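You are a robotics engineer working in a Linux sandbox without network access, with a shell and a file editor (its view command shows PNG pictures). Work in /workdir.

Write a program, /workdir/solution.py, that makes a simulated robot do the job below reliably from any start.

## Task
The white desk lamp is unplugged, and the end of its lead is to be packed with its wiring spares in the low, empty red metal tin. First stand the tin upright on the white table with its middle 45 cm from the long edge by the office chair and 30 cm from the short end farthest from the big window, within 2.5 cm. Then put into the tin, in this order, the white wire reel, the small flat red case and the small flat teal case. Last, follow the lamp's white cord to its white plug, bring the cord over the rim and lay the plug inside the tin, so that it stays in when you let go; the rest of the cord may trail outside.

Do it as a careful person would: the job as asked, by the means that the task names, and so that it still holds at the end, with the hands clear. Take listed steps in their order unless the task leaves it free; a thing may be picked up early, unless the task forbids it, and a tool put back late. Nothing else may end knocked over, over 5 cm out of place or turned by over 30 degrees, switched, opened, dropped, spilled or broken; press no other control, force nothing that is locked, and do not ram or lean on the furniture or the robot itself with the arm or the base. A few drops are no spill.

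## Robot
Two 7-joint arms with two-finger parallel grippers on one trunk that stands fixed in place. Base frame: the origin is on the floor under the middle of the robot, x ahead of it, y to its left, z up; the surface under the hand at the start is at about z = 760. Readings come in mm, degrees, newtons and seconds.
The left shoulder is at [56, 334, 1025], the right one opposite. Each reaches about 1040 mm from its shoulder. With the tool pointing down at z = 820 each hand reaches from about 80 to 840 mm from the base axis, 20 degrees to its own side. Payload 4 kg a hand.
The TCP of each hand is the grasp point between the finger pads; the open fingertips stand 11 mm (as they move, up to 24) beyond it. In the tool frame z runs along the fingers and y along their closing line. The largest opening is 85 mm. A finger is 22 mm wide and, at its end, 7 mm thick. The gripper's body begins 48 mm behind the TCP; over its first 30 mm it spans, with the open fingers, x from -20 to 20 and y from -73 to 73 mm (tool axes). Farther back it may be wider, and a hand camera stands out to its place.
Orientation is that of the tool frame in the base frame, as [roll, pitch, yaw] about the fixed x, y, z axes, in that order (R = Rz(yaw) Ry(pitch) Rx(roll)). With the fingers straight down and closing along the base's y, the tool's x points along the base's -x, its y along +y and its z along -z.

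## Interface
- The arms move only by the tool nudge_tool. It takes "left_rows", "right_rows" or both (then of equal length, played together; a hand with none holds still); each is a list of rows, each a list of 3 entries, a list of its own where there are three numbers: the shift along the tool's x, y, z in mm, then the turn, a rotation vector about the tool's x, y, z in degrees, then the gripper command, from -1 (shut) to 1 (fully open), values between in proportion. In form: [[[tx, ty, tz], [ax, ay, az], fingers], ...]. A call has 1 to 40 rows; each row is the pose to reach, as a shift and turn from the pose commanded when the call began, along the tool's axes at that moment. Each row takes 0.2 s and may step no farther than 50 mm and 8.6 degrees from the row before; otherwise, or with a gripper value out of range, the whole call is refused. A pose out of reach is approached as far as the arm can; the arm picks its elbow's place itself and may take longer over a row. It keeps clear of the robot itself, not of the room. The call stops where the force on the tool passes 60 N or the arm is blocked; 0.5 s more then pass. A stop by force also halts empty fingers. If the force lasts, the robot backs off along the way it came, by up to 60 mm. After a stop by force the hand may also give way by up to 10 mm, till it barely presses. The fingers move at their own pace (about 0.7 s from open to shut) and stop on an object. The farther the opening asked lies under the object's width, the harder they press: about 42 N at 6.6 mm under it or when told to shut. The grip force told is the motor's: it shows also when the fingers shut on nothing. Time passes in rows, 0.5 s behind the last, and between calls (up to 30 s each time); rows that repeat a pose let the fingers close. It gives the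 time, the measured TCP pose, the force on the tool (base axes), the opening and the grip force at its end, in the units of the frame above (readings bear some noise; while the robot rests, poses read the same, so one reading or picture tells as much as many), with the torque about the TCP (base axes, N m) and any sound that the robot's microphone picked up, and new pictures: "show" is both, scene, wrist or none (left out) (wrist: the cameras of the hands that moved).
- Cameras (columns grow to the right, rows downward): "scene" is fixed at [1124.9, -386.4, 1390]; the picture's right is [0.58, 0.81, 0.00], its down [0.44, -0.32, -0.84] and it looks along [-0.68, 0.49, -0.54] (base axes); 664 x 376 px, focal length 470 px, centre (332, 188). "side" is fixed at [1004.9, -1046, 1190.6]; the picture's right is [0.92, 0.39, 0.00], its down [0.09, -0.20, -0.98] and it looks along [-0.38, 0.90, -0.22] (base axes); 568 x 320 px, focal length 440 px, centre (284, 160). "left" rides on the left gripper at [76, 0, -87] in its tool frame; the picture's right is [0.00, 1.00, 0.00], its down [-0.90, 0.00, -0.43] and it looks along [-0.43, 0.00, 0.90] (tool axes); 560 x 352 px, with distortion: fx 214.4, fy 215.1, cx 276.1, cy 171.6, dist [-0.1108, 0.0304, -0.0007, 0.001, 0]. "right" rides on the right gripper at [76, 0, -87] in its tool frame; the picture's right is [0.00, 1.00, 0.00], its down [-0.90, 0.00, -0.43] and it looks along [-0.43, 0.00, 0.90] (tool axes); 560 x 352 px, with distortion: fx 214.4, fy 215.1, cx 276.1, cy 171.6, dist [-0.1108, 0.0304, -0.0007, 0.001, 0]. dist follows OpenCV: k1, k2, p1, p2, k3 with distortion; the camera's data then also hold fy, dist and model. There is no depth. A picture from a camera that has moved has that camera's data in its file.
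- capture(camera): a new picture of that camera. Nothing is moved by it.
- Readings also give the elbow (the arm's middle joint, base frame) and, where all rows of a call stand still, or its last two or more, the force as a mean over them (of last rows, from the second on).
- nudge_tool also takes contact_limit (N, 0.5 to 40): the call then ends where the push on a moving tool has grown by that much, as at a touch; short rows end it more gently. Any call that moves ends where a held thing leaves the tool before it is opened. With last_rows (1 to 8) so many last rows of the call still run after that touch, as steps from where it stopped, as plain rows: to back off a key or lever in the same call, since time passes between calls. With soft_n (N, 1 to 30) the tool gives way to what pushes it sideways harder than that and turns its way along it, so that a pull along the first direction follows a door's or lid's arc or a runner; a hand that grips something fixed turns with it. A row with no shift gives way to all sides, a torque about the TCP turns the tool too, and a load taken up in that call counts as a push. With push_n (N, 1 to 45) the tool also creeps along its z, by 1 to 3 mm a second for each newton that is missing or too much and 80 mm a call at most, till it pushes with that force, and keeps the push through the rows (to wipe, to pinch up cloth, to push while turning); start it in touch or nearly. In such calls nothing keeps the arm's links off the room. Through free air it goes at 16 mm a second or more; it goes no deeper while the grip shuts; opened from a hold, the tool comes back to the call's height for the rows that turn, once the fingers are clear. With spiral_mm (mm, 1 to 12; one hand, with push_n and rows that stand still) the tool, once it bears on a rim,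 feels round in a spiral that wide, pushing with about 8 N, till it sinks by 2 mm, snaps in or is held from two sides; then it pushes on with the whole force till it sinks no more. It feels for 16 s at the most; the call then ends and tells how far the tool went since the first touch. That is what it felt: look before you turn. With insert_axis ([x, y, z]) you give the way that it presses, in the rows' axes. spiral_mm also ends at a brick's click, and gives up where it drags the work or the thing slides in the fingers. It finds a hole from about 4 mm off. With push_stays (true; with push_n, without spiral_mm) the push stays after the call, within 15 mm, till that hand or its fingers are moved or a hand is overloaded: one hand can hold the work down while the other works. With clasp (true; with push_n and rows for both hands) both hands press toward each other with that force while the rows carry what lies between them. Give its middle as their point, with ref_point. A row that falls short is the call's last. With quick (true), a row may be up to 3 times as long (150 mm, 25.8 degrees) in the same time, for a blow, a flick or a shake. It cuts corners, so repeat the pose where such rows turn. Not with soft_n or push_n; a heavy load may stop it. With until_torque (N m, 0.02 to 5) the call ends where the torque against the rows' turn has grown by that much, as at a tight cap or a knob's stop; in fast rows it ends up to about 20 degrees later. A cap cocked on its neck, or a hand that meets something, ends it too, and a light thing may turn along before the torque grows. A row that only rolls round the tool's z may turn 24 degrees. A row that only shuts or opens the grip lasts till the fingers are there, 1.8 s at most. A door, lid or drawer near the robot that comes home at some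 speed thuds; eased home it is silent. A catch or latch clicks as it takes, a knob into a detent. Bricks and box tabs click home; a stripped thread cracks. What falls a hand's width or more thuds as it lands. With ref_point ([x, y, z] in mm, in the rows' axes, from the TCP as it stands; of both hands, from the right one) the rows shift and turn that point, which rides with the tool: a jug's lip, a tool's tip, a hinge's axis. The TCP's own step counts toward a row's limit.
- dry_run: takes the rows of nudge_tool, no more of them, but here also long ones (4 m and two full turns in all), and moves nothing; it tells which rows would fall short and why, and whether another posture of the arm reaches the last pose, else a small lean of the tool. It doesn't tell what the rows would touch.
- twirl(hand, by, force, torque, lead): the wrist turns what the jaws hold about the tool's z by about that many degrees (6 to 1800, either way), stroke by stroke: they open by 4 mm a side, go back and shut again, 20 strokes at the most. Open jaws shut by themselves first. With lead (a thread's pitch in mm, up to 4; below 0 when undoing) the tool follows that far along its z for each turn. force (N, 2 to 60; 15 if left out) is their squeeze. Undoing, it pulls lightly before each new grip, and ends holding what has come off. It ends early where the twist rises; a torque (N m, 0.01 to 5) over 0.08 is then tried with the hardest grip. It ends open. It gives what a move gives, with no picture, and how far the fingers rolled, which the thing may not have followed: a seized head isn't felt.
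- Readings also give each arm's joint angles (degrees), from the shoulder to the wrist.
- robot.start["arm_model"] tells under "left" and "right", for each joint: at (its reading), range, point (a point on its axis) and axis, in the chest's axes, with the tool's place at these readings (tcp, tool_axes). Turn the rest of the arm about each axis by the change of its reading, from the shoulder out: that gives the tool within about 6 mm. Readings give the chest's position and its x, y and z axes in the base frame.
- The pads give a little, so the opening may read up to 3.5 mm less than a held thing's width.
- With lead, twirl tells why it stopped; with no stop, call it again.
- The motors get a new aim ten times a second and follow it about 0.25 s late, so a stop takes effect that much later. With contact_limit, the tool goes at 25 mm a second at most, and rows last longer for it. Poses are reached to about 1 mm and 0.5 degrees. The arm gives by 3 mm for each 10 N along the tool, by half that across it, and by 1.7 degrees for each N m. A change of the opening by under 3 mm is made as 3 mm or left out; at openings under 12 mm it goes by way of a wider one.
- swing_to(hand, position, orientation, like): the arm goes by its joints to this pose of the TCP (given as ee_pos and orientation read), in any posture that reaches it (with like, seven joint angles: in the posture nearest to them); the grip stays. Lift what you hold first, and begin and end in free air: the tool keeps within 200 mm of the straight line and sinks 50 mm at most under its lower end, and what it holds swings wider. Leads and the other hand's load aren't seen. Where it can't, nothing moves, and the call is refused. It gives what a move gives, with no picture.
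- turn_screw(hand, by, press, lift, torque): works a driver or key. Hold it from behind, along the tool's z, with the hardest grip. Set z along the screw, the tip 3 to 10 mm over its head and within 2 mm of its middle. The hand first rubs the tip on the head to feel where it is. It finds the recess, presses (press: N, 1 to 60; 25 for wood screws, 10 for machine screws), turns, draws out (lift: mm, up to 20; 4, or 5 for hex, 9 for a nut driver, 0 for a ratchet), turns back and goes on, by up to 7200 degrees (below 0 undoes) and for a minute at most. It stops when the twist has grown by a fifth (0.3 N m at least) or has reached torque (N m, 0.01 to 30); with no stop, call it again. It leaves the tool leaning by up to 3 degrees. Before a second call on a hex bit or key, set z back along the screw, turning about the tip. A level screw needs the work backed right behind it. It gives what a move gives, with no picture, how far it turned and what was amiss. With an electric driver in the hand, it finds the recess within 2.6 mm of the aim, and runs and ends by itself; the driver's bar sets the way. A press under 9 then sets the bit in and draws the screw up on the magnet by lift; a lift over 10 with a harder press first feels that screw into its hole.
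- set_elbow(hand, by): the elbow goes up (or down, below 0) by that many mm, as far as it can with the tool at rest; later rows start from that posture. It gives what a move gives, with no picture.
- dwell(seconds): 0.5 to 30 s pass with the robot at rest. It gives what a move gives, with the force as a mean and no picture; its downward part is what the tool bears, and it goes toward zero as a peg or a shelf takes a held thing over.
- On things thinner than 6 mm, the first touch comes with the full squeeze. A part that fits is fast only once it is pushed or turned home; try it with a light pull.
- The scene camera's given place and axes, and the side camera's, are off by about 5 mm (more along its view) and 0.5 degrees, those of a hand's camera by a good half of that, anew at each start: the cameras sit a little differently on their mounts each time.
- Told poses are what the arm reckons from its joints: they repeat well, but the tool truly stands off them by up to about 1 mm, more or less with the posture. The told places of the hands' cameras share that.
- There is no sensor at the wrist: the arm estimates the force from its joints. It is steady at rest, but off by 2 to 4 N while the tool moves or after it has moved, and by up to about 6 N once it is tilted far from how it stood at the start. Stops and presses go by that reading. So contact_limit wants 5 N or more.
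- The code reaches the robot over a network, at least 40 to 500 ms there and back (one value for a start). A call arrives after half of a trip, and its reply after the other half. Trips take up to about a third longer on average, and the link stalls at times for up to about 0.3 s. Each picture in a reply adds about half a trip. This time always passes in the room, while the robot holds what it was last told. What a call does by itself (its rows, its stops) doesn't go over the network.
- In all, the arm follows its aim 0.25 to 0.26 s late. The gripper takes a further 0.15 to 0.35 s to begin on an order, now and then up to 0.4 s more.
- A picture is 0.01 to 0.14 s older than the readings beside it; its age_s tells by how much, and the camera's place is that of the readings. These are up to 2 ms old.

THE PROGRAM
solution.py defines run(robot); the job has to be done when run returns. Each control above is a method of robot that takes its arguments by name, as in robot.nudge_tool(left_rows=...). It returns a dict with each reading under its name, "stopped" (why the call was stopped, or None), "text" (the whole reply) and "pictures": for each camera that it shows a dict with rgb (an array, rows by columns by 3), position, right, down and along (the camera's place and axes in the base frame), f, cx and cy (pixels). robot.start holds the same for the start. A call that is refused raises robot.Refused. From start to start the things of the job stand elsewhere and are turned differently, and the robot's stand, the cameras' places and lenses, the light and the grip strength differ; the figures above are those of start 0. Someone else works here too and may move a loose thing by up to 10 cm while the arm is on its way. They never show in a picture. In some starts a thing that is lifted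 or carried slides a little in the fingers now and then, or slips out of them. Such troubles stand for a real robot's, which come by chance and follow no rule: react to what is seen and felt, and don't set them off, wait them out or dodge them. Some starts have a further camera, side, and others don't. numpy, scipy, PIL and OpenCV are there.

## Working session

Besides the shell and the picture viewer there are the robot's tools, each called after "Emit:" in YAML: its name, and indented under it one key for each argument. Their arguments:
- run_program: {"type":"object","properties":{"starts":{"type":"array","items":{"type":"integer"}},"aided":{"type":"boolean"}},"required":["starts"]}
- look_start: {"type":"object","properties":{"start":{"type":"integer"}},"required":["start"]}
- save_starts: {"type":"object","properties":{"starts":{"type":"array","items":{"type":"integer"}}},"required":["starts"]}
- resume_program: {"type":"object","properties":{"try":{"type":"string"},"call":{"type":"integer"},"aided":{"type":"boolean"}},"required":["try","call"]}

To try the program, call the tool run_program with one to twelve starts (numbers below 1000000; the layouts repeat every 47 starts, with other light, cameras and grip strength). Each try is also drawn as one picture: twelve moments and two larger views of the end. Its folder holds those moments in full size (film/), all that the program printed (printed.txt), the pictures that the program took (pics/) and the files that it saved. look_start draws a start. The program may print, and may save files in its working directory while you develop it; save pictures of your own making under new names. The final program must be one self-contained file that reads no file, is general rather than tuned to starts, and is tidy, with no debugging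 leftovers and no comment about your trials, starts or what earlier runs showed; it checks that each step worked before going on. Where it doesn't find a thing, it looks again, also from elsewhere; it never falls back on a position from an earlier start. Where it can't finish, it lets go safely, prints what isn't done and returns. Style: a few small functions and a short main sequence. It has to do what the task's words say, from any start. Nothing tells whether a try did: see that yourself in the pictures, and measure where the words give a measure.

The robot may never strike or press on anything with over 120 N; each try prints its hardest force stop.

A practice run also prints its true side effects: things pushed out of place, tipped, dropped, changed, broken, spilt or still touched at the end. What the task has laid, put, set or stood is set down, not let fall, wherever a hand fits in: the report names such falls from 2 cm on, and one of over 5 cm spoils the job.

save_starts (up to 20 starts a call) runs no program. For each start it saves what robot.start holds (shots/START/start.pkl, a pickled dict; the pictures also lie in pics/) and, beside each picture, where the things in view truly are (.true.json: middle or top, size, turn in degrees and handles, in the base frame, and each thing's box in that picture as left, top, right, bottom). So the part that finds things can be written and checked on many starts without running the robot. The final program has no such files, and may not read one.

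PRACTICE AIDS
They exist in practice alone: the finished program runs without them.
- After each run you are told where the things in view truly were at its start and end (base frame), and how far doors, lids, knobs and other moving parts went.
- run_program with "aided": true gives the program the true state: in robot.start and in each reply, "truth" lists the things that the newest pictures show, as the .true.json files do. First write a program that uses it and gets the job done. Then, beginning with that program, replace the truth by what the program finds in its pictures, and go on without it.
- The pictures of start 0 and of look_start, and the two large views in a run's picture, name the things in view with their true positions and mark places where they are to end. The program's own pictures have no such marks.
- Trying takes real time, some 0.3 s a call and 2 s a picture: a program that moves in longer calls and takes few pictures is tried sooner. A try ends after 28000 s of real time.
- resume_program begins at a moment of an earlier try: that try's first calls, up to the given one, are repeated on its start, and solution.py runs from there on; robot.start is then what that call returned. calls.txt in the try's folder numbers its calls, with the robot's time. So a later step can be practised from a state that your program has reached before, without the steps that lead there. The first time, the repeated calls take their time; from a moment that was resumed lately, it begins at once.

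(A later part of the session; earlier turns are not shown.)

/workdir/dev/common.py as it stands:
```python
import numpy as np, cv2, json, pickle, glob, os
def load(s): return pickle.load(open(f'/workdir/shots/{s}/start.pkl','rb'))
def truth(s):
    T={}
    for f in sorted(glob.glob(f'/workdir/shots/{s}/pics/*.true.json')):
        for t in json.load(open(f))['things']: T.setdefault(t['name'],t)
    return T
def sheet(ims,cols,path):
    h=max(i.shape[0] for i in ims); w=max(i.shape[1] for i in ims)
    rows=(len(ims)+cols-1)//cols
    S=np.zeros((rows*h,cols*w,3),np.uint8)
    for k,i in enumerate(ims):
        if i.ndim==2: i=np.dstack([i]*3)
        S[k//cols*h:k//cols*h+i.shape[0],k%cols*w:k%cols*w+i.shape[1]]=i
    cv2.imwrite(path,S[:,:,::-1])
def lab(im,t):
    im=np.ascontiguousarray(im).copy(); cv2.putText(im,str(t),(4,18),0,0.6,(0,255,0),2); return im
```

View /workdir/tmp/scene_a.png

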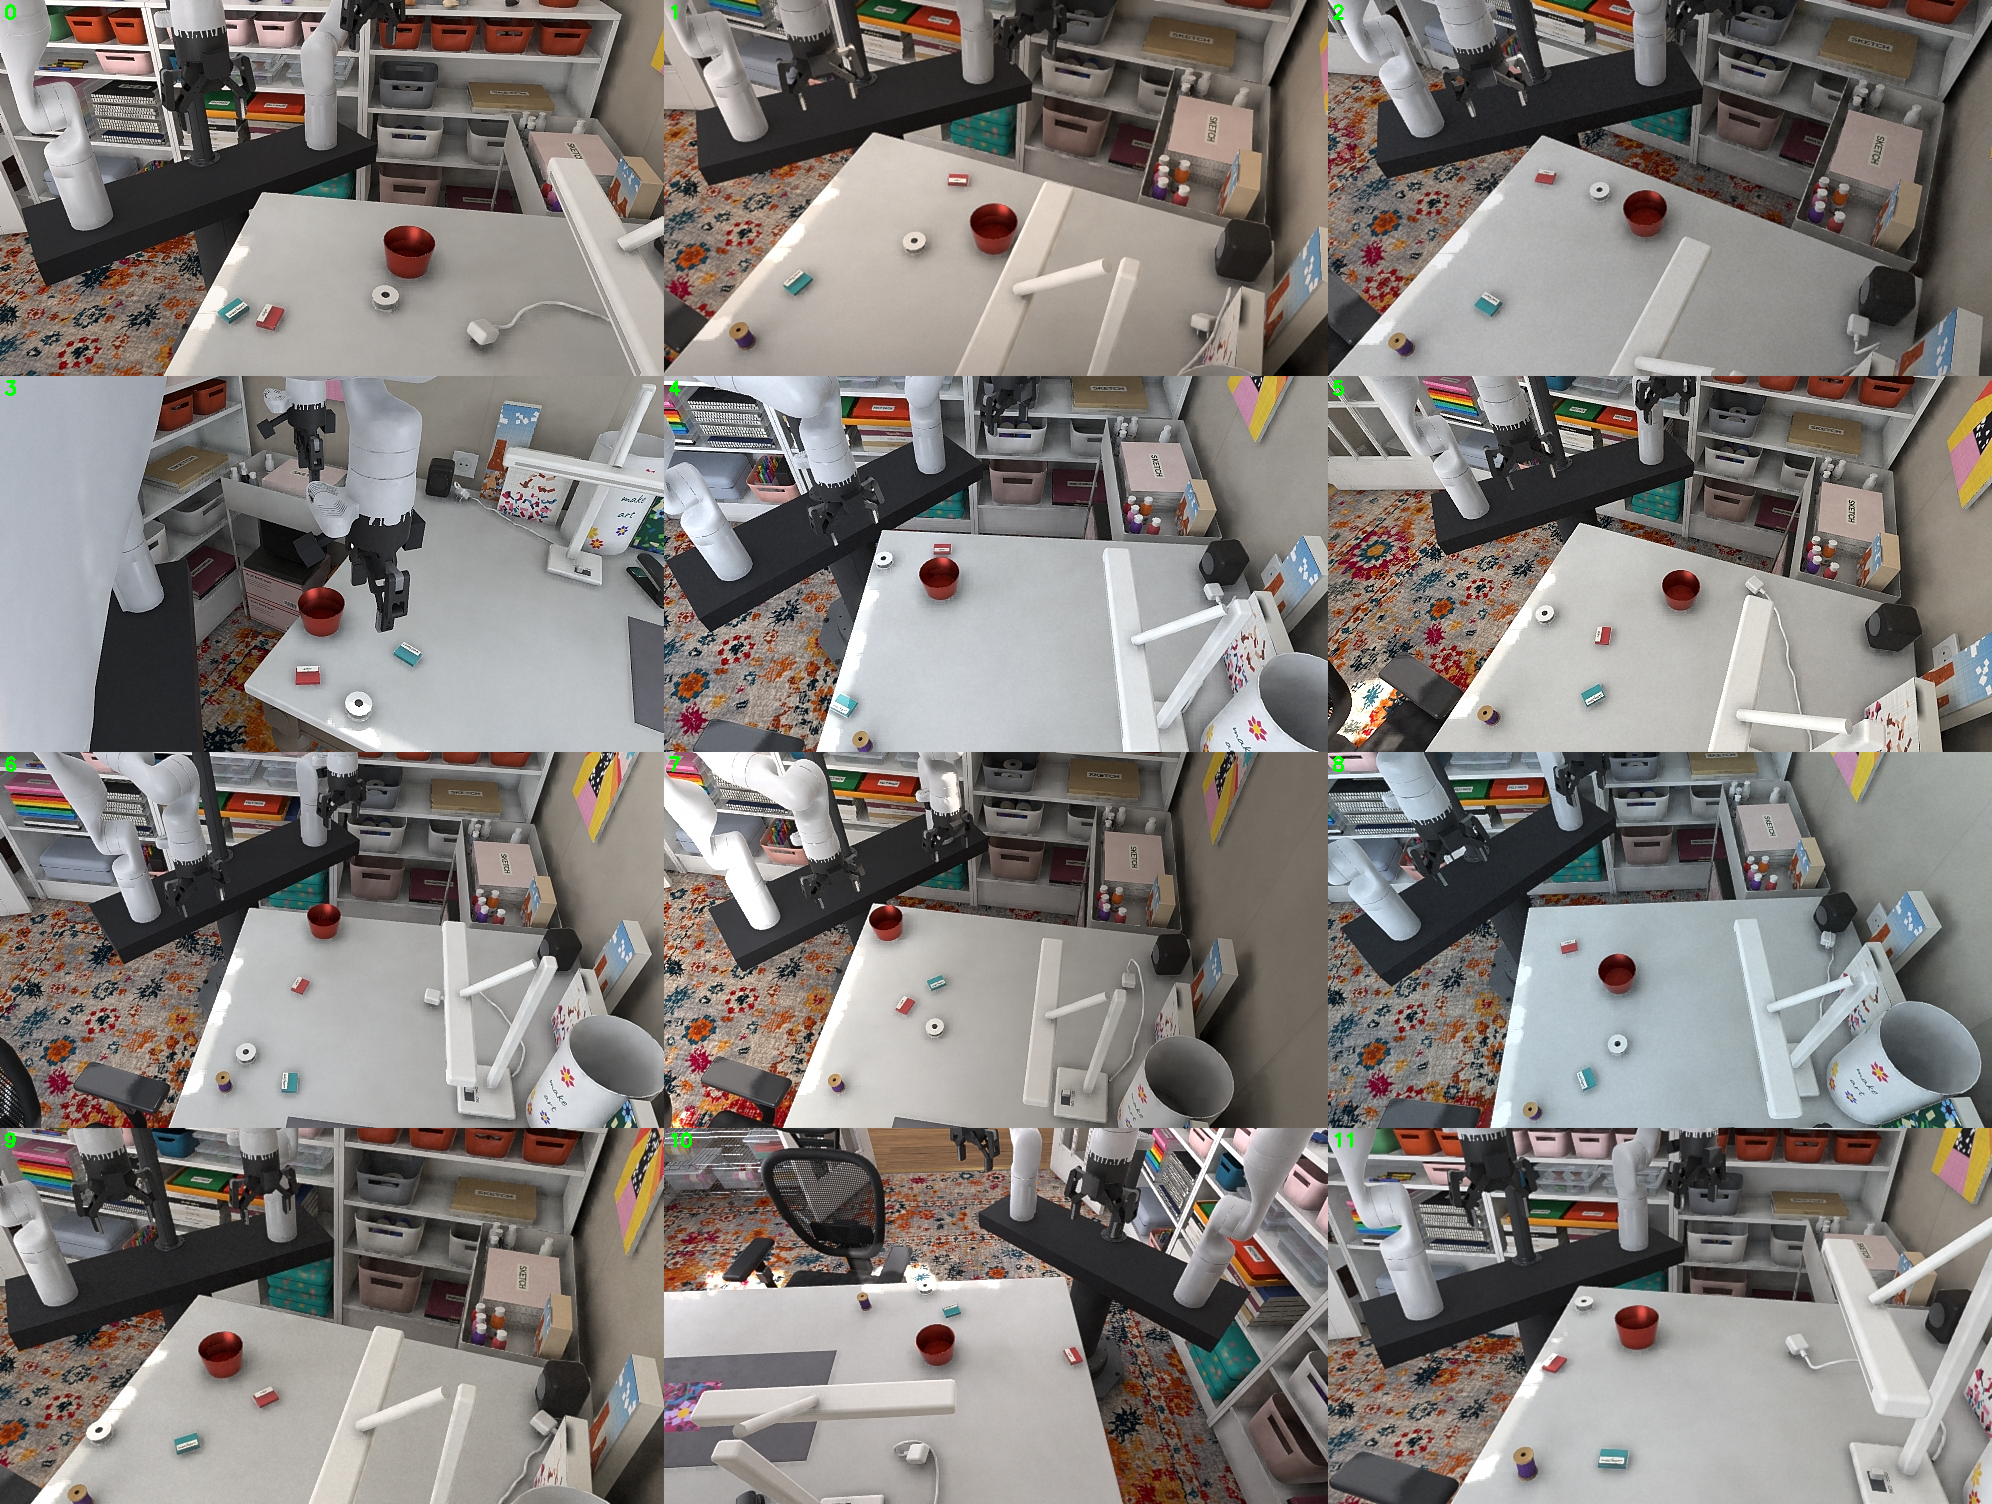

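View /workdir/tmp/scene_b.png

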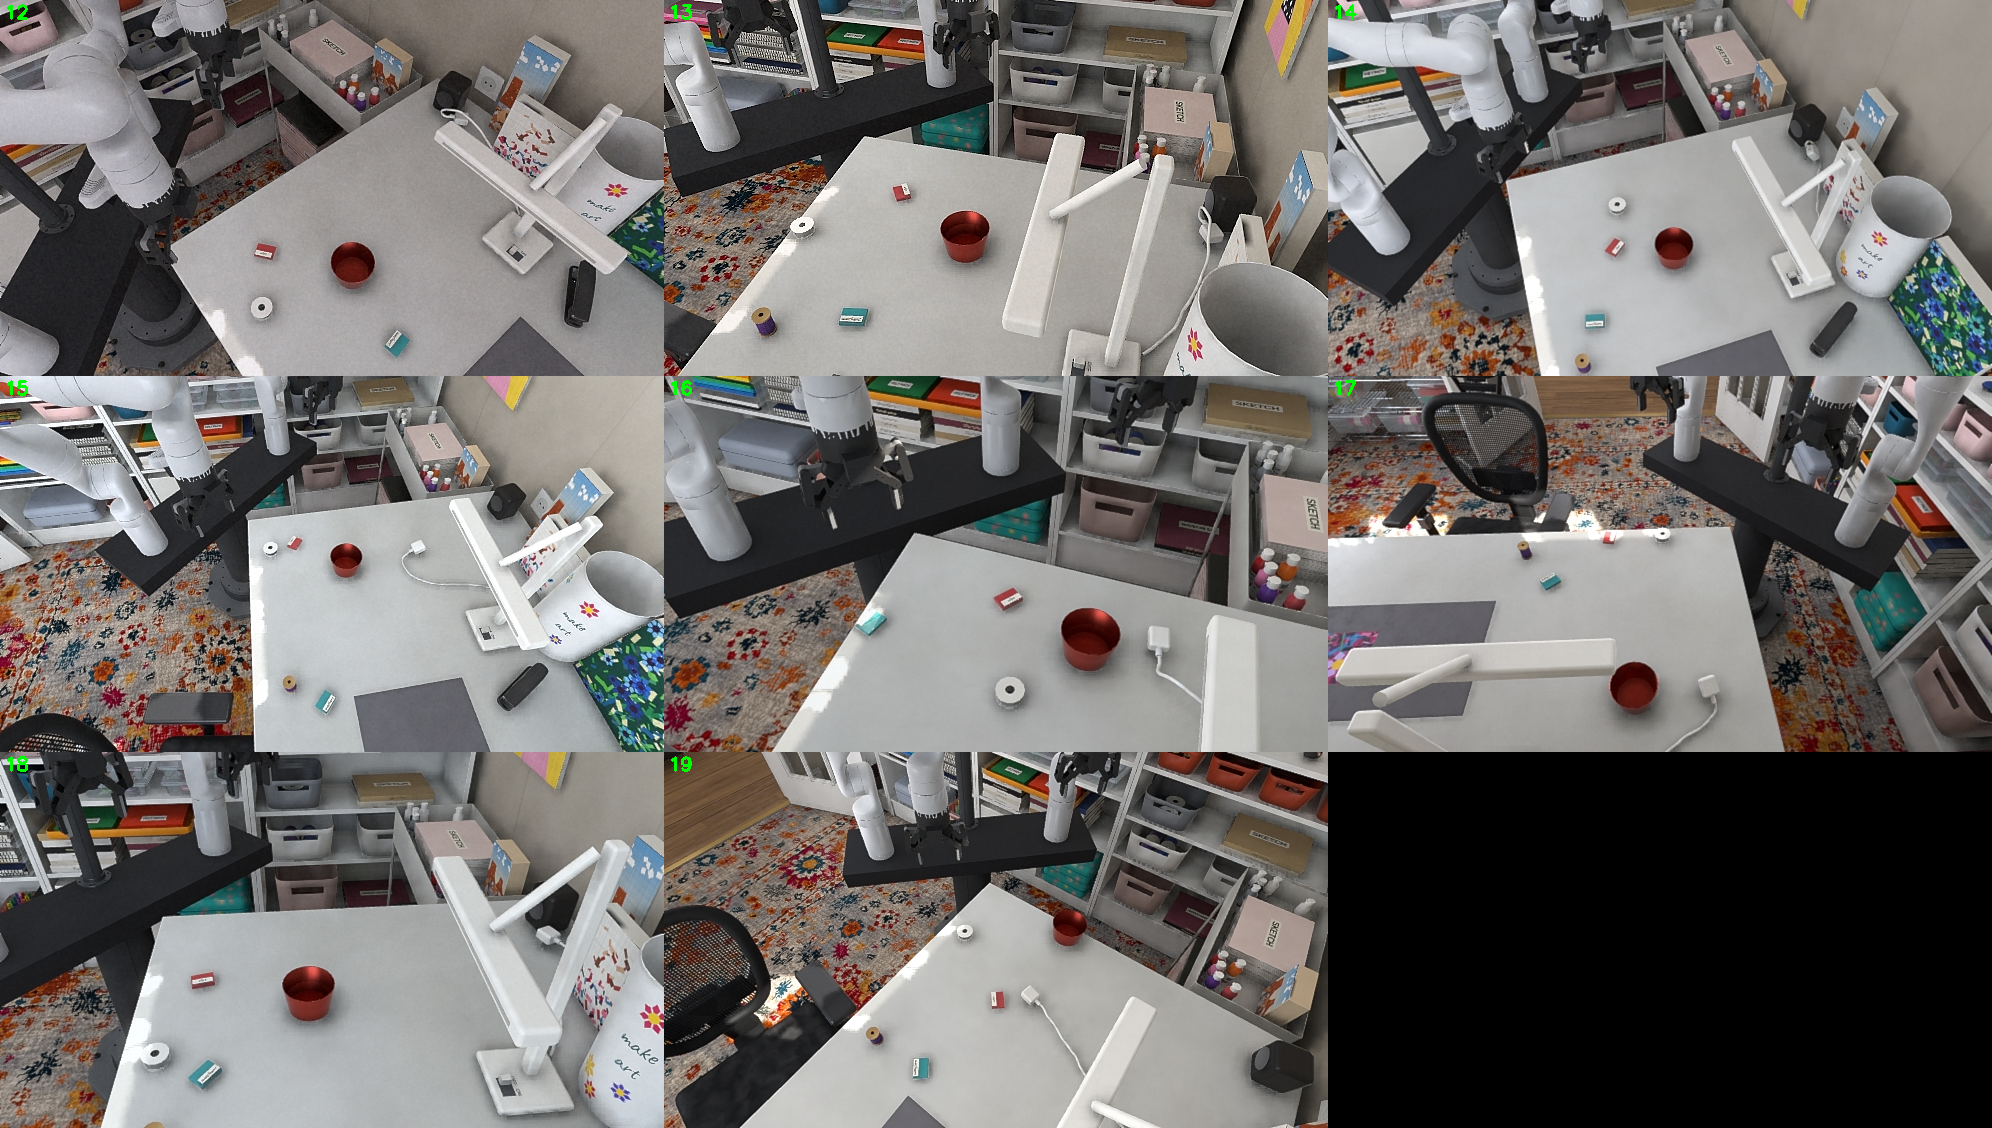

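View /workdir/tmp/left_a.png

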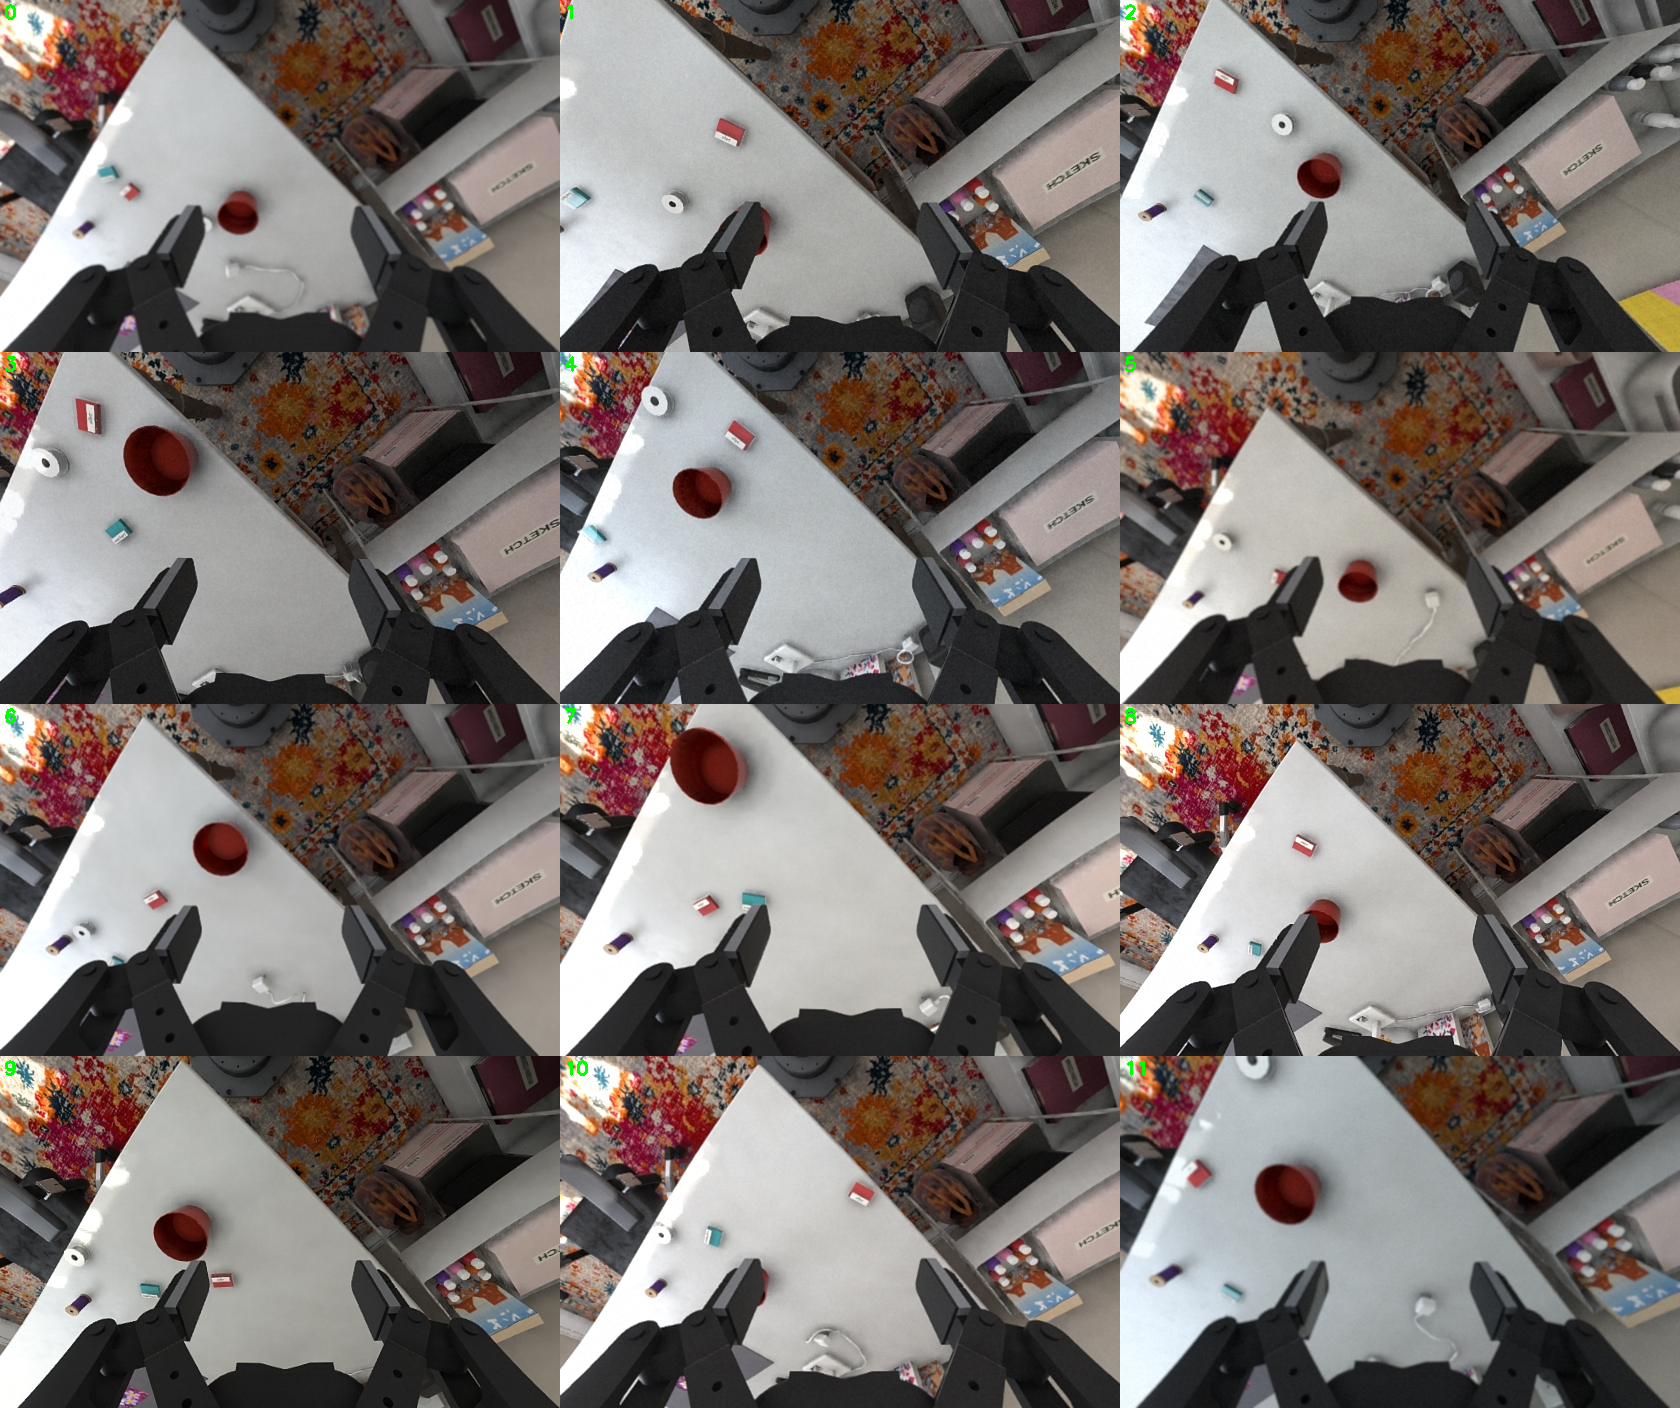

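```bash
cd /workdir/dev; python3 -c "
from common import *
sheet([lab(load(s)['pictures']['side']['rgb'],s) for s in range(12)],3,f'../tmp/side_a.png')
for s in range(20):
    d=load(s)
    print(s,[(c,d['pictures'][c]['rgb'].shape,d['pictures'][c]['f'],d['pictures'][c].get('dist')) for c in ['scene','left']], d['pictures']['side']['position'])
"
```

```text
0 [('scene', (376, 664, 3), 469.5, None), ('left', (352, 560, 3), 214.4, array([-0.1108,  0.0304, -0.0007,  0.001 ,  0.    ]))] [ 1004.9 -1046.   1190.6]
1 [('scene', (376, 664, 3), 516.5, None), ('left', (352, 560, 3), 214.4, array([-0.1108,  0.0304, -0.0007,  0.001 ,  0.    ]))] [ 183.7  915.5 1183.5]
2 [('scene', (376, 664, 3), 481.6, None), ('left', (352, 560, 3), 214.4, array([-0.1108,  0.0304, -0.0007,  0.001 ,  0.    ]))] [1027.3 -655.6 1268.9]
3 [('scene', (376, 664, 3), 409.2, None), ('left', (352, 560, 3), 214.4, array([-0.1108,  0.0304, -0.0007,  0.001 ,  0.    ]))] [ 921.3 -596.  1327.6]
4 [('scene', (376, 664, 3), 473.9, None), ('left', (352, 560, 3), 214.4, array([-0.1108,  0.0304, -0.0007,  0.001 ,  0.    ]))] [ 161.1 -735.  1141.1]
5 [('scene', (376, 664, 3), 358.9, None), ('left', (352, 560, 3), 214.4, array([-0.1108,  0.0304, -0.0007,  0.001 ,  0.    ]))] [1012.7 -948.3 1428.9]
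6 [('scene', (376, 664, 3), 496.7, None), ('left', (352, 560, 3), 214.4, array([-0.1108,  0.0304, -0.0007,  0.001 ,  0.    ]))] [ 747.3 -895.3 1090. ]
7 [('scene', (376, 664, 3), 516.5, None), ('left', (352, 560, 3), 214.4, array([-0.1108,  0.0304, -0.0007,  0.001 ,  0.    ]))] [ 221.7 -804.9 1120.5]
8 [('scene', (376, 664, 3), 397.0, None), ('left', (352, 560, 3), 214.4, array([-0.1108,  0.0304, -0.0007,  0.001 ,  0.    ]))] [1174.2 -726.4 1194. ]
9 [('scene', (376, 664, 3), 516.5, None), ('left', (352, 560, 3), 214.4, array([-0.1108,  0.0304, -0.0007,  0.001 ,  0.    ]))] [1163.4 -715.1 1159.2]
10 [('scene', (376, 664, 3), 374.8, None), ('left', (352, 560, 3), 214.4, array([-0.1108,  0.0304, -0.0007,  0.001 ,  0.    ]))] [ 871.  -767.9 1147.1]
11 [('scene', (376, 664, 3), 450.5, None), ('left', (352, 560, 3), 214.4, array([-0.1108,  0.0304, -0.0007,  0.001 ,  0.    ]))] [  788.7 -1147.2  1182.9]
12 [('scene', (376, 664, 3), 414.4, None), ('left', (352, 560, 3), 214.4, array([-0.1108,  0.0304, -0.0007,  0.001 ,  0.    ]))] [ 1037.5 -1086.3  1349.4]
13 [('scene', (376, 664, 3), 516.5, None), ('left', (352, 560, 3), 214.4, array([-0.1108,  0.0304, -0.0007,  0.001 ,  0.    ]))] [  81.8  756.2 1254.5]
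14 [('scene', (376, 664, 3), 516.5, None), ('left', (352, 560, 3), 214.4, array([-0.1108,  0.0304, -0.0007,  0.001 ,  0.    ]))] [ 724.3 -785.7 1273.7]
15 [('scene', (376, 664, 3), 330.1, None), ('left', (352, 560, 3), 214.4, array([-0.1108,  0.0304, -0.0007,  0.001 ,  0.    ]))] [1034.1 -866.6 1102.7]
16 [('scene', (376, 664, 3), 516.5, None), ('left', (352, 560, 3), 214.4, array([-0.1108,  0.0304, -0.0007,  0.001 ,  0.    ]))] [1117.8 -835.9 1371.6]
17 [('scene', (376, 664, 3), 369.9, None), ('left', (352, 560, 3), 214.4, array([-0.1108,  0.0304, -0.0007,  0.001 ,  0.    ]))] [1297.9 -441.1 1200.2]
18 [('scene', (376, 664, 3), 504.9, None), ('left', (352, 560, 3), 214.4, array([-0.1108,  0.0304, -0.0007,  0.001 ,  0.    ]))] [ 1171.3 -1057.8  1179.4]
19 [('scene', (376, 664, 3), 360.0, None), ('left', (352, 560, 3), 214.4, array([-0.1108,  0.0304, -0.0007,  0.001 ,  0.    ]))] [1208.1 -945.3 1404.9]
```

View /workdir/tmp/side_a.png

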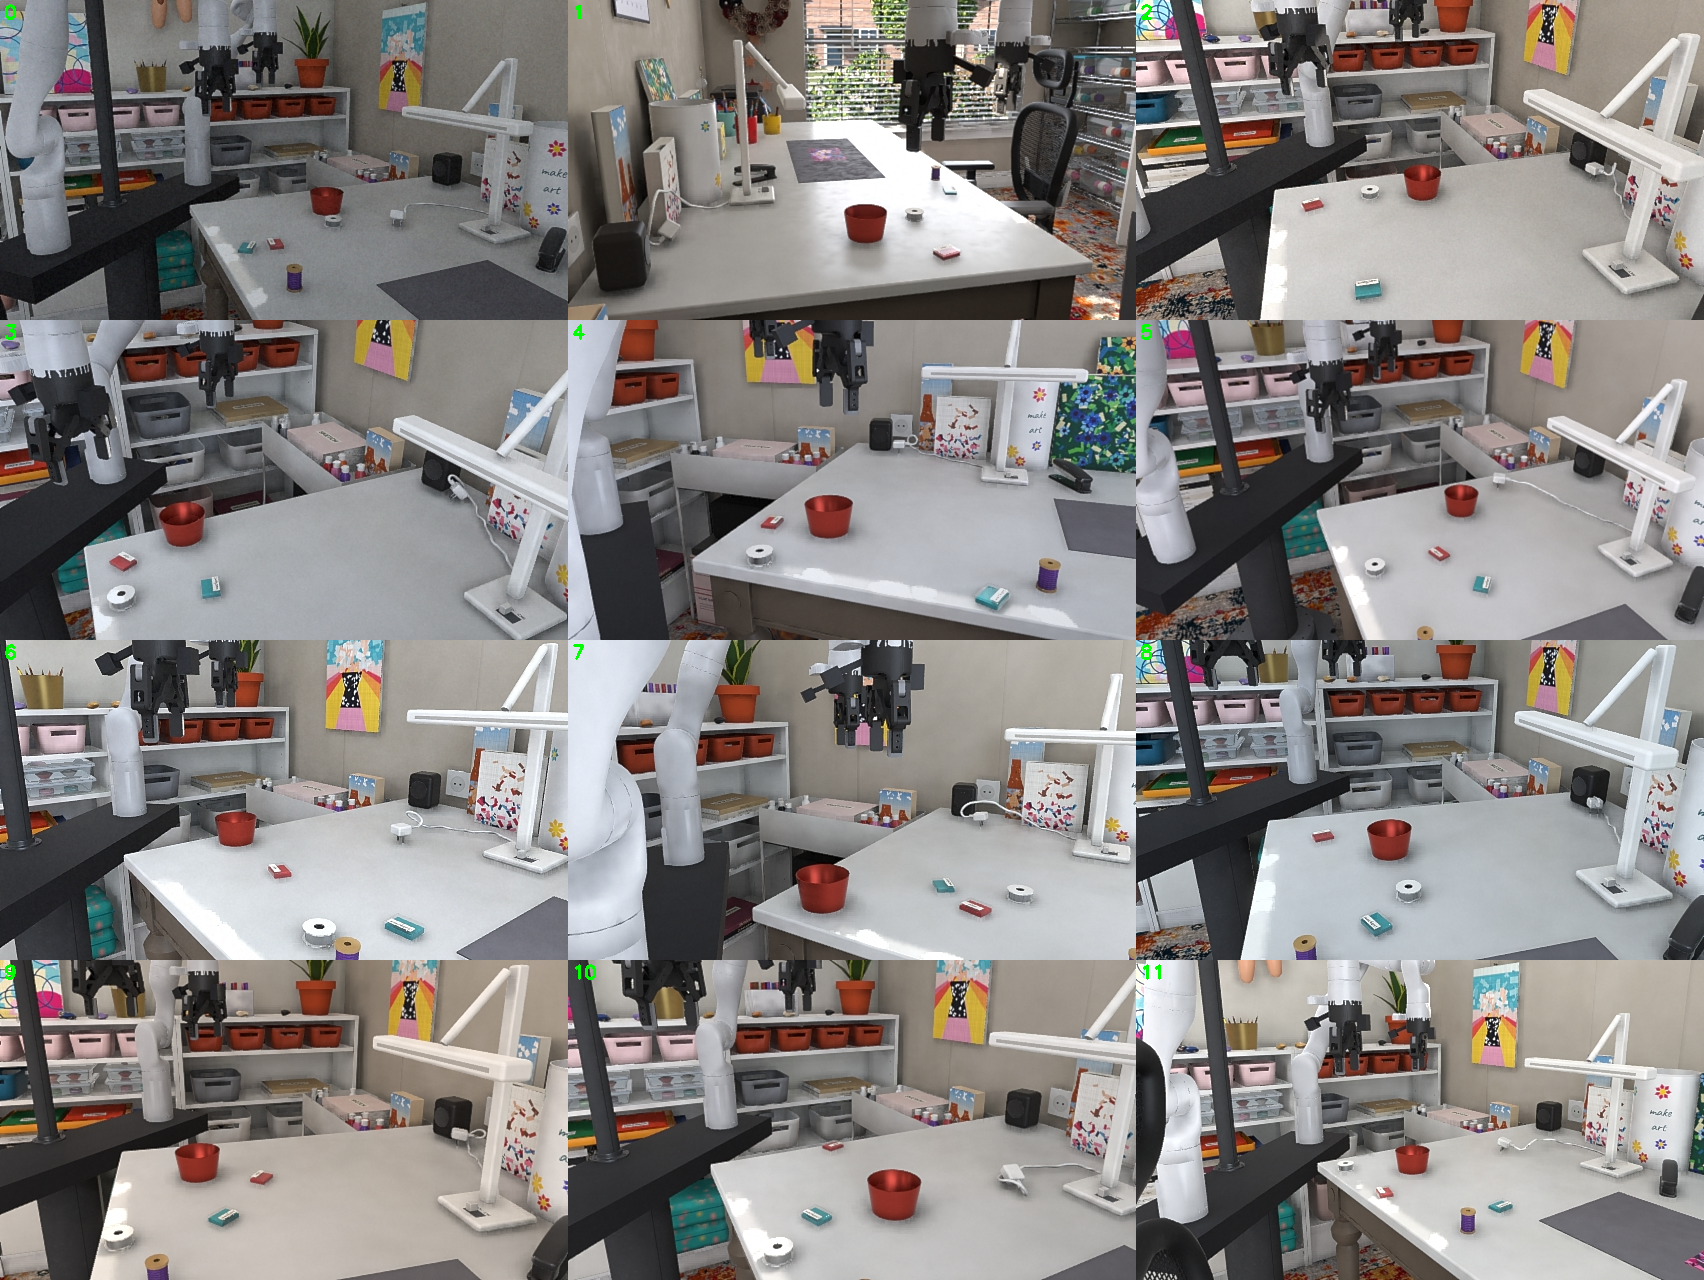

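```bash
cd /workdir/dev; cat >> common.py <<'E'
def project(c,P):
    P=np.asarray(P,float); d=P-np.asarray(c['position'])
    z=d@np.asarray(c['along']); x=(d@np.asarray(c['right']))/z; y=(d@np.asarray(c['down']))/z
    if c.get('dist') is not None:
        k1,k2,p1,p2,k3=c['dist']; r=x*x+y*y; g=1+k1*r+k2*r*r+k3*r**3
        x,y=x*g+2*p1*x*y+p2*(r+2*x*x), y*g+p1*(r+2*y*y)+2*p2*x*y
    return np.stack([c['cx']+c['f']*x,c['cy']+c.get('fy',c['f'])*y],-1)
def ray(c,px):
    px=np.asarray(px,float)
    x0=(px[...,0]-c['cx'])/c['f']; y0=(px[...,1]-c['cy'])/c.get('fy',c['f']); x,y=x0,y0
    if c.get('dist') is not None:
        k1,k2,p1,p2,k3=c['dist']
        for _ in range(20):
            r=x*x+y*y; g=1+k1*r+k2*r*r+k3*r**3
            x,y=(x0-2*p1*x*y-p2*(r+2*x*x))/g,(y0-p1*(r+2*y*y)-2*p2*x*y)/g
    return x[...,None]*np.asarray(c['right'])+y[...,None]*np.asarray(c['down'])+np.asarray(c['along'])
def onz(c,px,z):
    d=ray(c,px); p=np.asarray(c['position']); return p+d*((z-p[2])/d[...,2])[...,None]
U=np.array([1,-1,0])/2**.5; V=np.array([1,1,0])/2**.5; Z=np.array([0,0,1.])
def rect(c,corner,z=760,u=(-100,1000),v=(-100,1100),s=2):
    uu,vv=np.meshgrid(np.arange(u[0],u[1],s),np.arange(v[1],v[0],-s))
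    P=np.array([corner[0],corner[1],z])+uu[...,None]*U+vv[...,None]*V
    m=project(c,P).astype(np.float32)
    m[((P-c['position'])@c['along'])<=0]=-10
    return cv2.remap(c['rgb'],m[...,0],m[...,1],cv2.INTER_LINEAR)
def tri(obs):
    A=np.zeros((3,3));b=np.zeros(3)
    for c,px,off in obs:
        d=ray(c,px);d/=np.linalg.norm(d);M=np.eye(3)-np.outer(d,d);A+=M;b+=M@(np.asarray(c['position'])-off)
    return np.linalg.solve(A,b)
E
python3 -c "
from common import *
ims=[];ims2=[]
for s in [1,2,4,8,13,14,15,18]:
    T=truth(s);d=load(s);top=np.array(T['art table top']['top'])
    corner=top-919*U-300*V
    p=np.array(T['desk lamp plug']['centre'])-corner
    print(s,corner,p@U,p@V)
    im=rect(d['pictures']['scene'],corner)
    for k in range(0,1100,100):
        cv2.line(im,((k+100)//2,0),((k+100)//2,600),(0,200,0) if k else (255,0,0),1); cv2.line(im,(0,(1100-k)//2),(550,(1100-k)//2),(0,200,0) if k else (255,0,0),1)
    ims.append(lab(im,s))
sheet(ims,4,'../tmp/a.png')
"
```

```text
1 [220.03683373 -35.30090245 760.        ] 276.23993590142817 864.9783181680515
2 [220.03683373 -36.30090245 760.        ] 182.19473400361736 878.4133470105959
4 [220.03683373  34.69909755 760.        ] 182.19473400361736 878.4133470105959
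8 [291.03683373 -35.30090245 760.        ] 180.78052044124428 878.4133470105959
13 [ 2.55036834e+02 -3.00902446e-01  7.60000000e+02] 181.4876272224308 877.7062402294093
14 [220.03683373 -35.30090245 760.        ] 188.55869503429625 889.0199487283941
15 [255.03683373 -71.30090245 760.        ] 233.1064222490488 558.8010819142763
18 [ 2.55036834e+02 -3.00902446e-01  7.60000000e+02] 183.60894756599046 878.4133470105959
```

View /workdir/tmp/a.png

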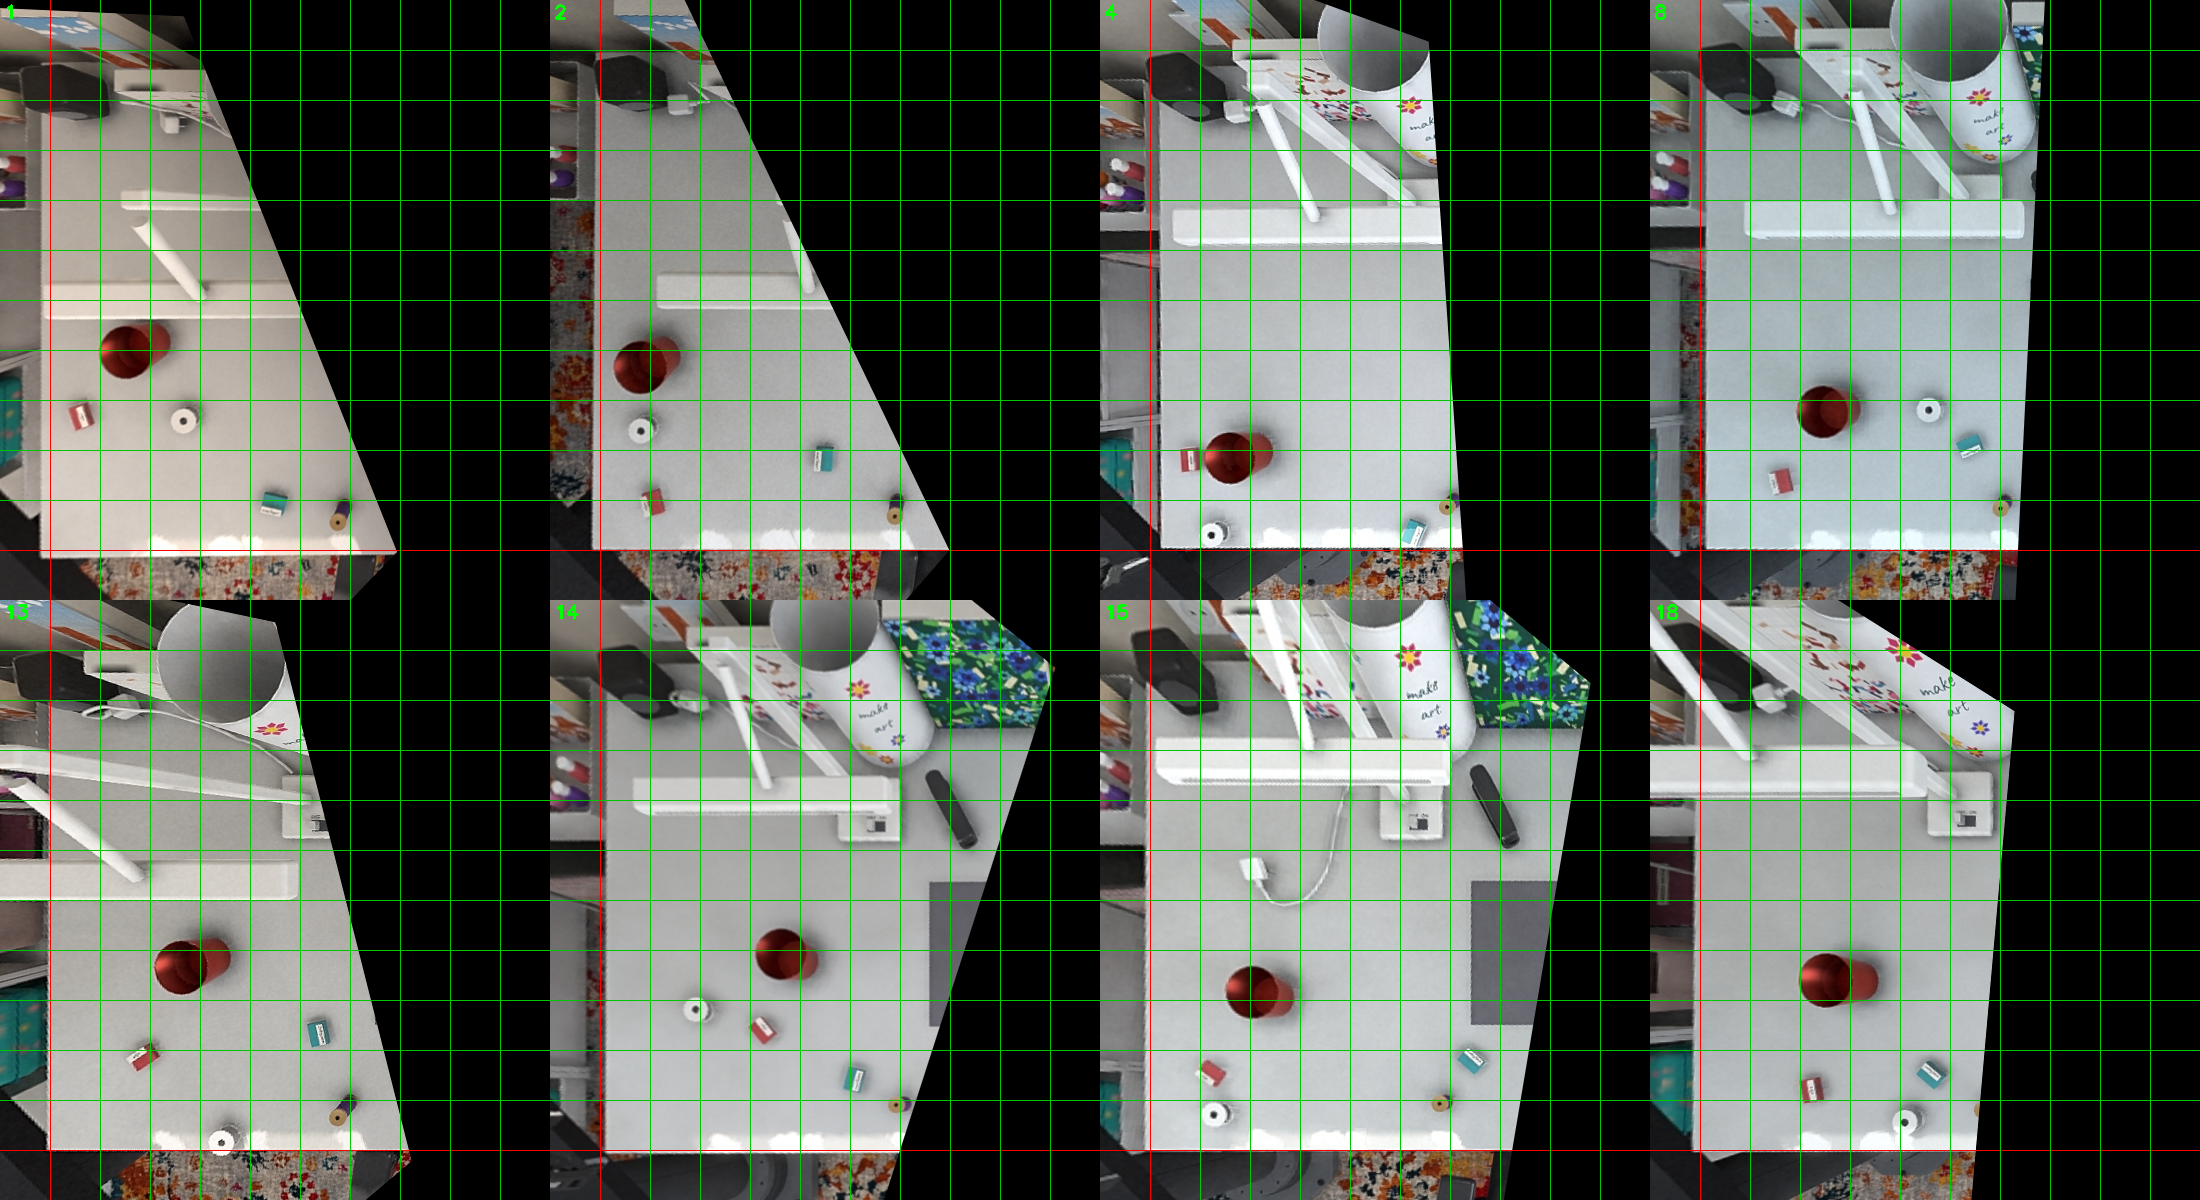

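```bash
cd /workdir/dev; cat >> common.py <<'E'
def corner_of(s):
    T=truth(s)
    if 'art table top' in T: return np.array(T['art table top']['top'])-919*U-300*V
    return None
def T2B(corner,p):
    p=np.asarray(p,float); return np.array([corner[0],corner[1],0])+p[...,0:1]*U+p[...,1:2]*V+p[...,2:3]*Z
def drawbox(im,c,corner,b,col=(0,255,0),k=1):
    P=np.array([[b[0][i],b[1][j],b[2][l]] for i in (0,1) for j in (0,1) for l in (0,1)],float)
    q=project(c,T2B(corner,P))*k
    for i in range(8):
        for j in range(i):
            if bin(i^j).count('1')==1: cv2.line(im,tuple(int(x) for x in q[i]),tuple(int(x) for x in q[j]),col,1,cv2.LINE_AA)
E
python3 -c "
from common import *
def o(s,cam,px): 
    cr=corner_of(s); return (load(s)['pictures'][cam],px,np.array([cr[0],cr[1],0]))
def show(n,obs):
    p=tri(obs); print(n,round(p@U),round(p@V),round(p[2]))
show('head near end',[o(8,'scene',(419,169)),o(4,'side',(356,52)),o(1,'side',(226,104)),o(14,'scene',(412,143)),o(10,'scene',(290,267)),o(2,'side',(392,97))])
show('head far end',[o(8,'scene',(458,362)),o(4,'side',(518,55)),o(14,'scene',(492,282)),o(10,'scene',(33,280)),o(2,'side',(560,168))])
show('post top',[o(8,'scene',(538,195)),o(1,'side',(171,41)),o(2,'side',(529,36)),o(14,'scene',(524,148))])
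show('speaker top',[o(8,'scene',(509,148)),o(1,'side',(54,226)),o(4,'side',(312,100)),o(14,'scene',(479,113))])
show('canvas top l',[o(4,'side',(368,78)),o(1,'side',(88,148)),o(3,'scene',(510,90))])
B=[((385,745),(555,605),(1025,1052)),((45,135),(855,940),(760,862)),((470,590),(620,750),(760,778)),((285,480),(880,940),(760,960))]
ims=[]
for s,cam in [(1,'side'),(4,'side'),(8,'scene'),(3,'scene'),(14,'scene'),(2,'side')]:
    c=load(s)['pictures'][cam]; im=cv2.resize(c['rgb'],None,fx=1.5,fy=1.5)
    for b in B: drawbox(im,c,corner_of(s),b,k=1.5)
    ims.append(im)
sheet(ims,2,'../tmp/a.png')
"
```

```text
head near end 310 568 1055
head far end 688 571 1061
post top 489 699 1194
speaker top 110 898 866
canvas top l 304 864 950
```

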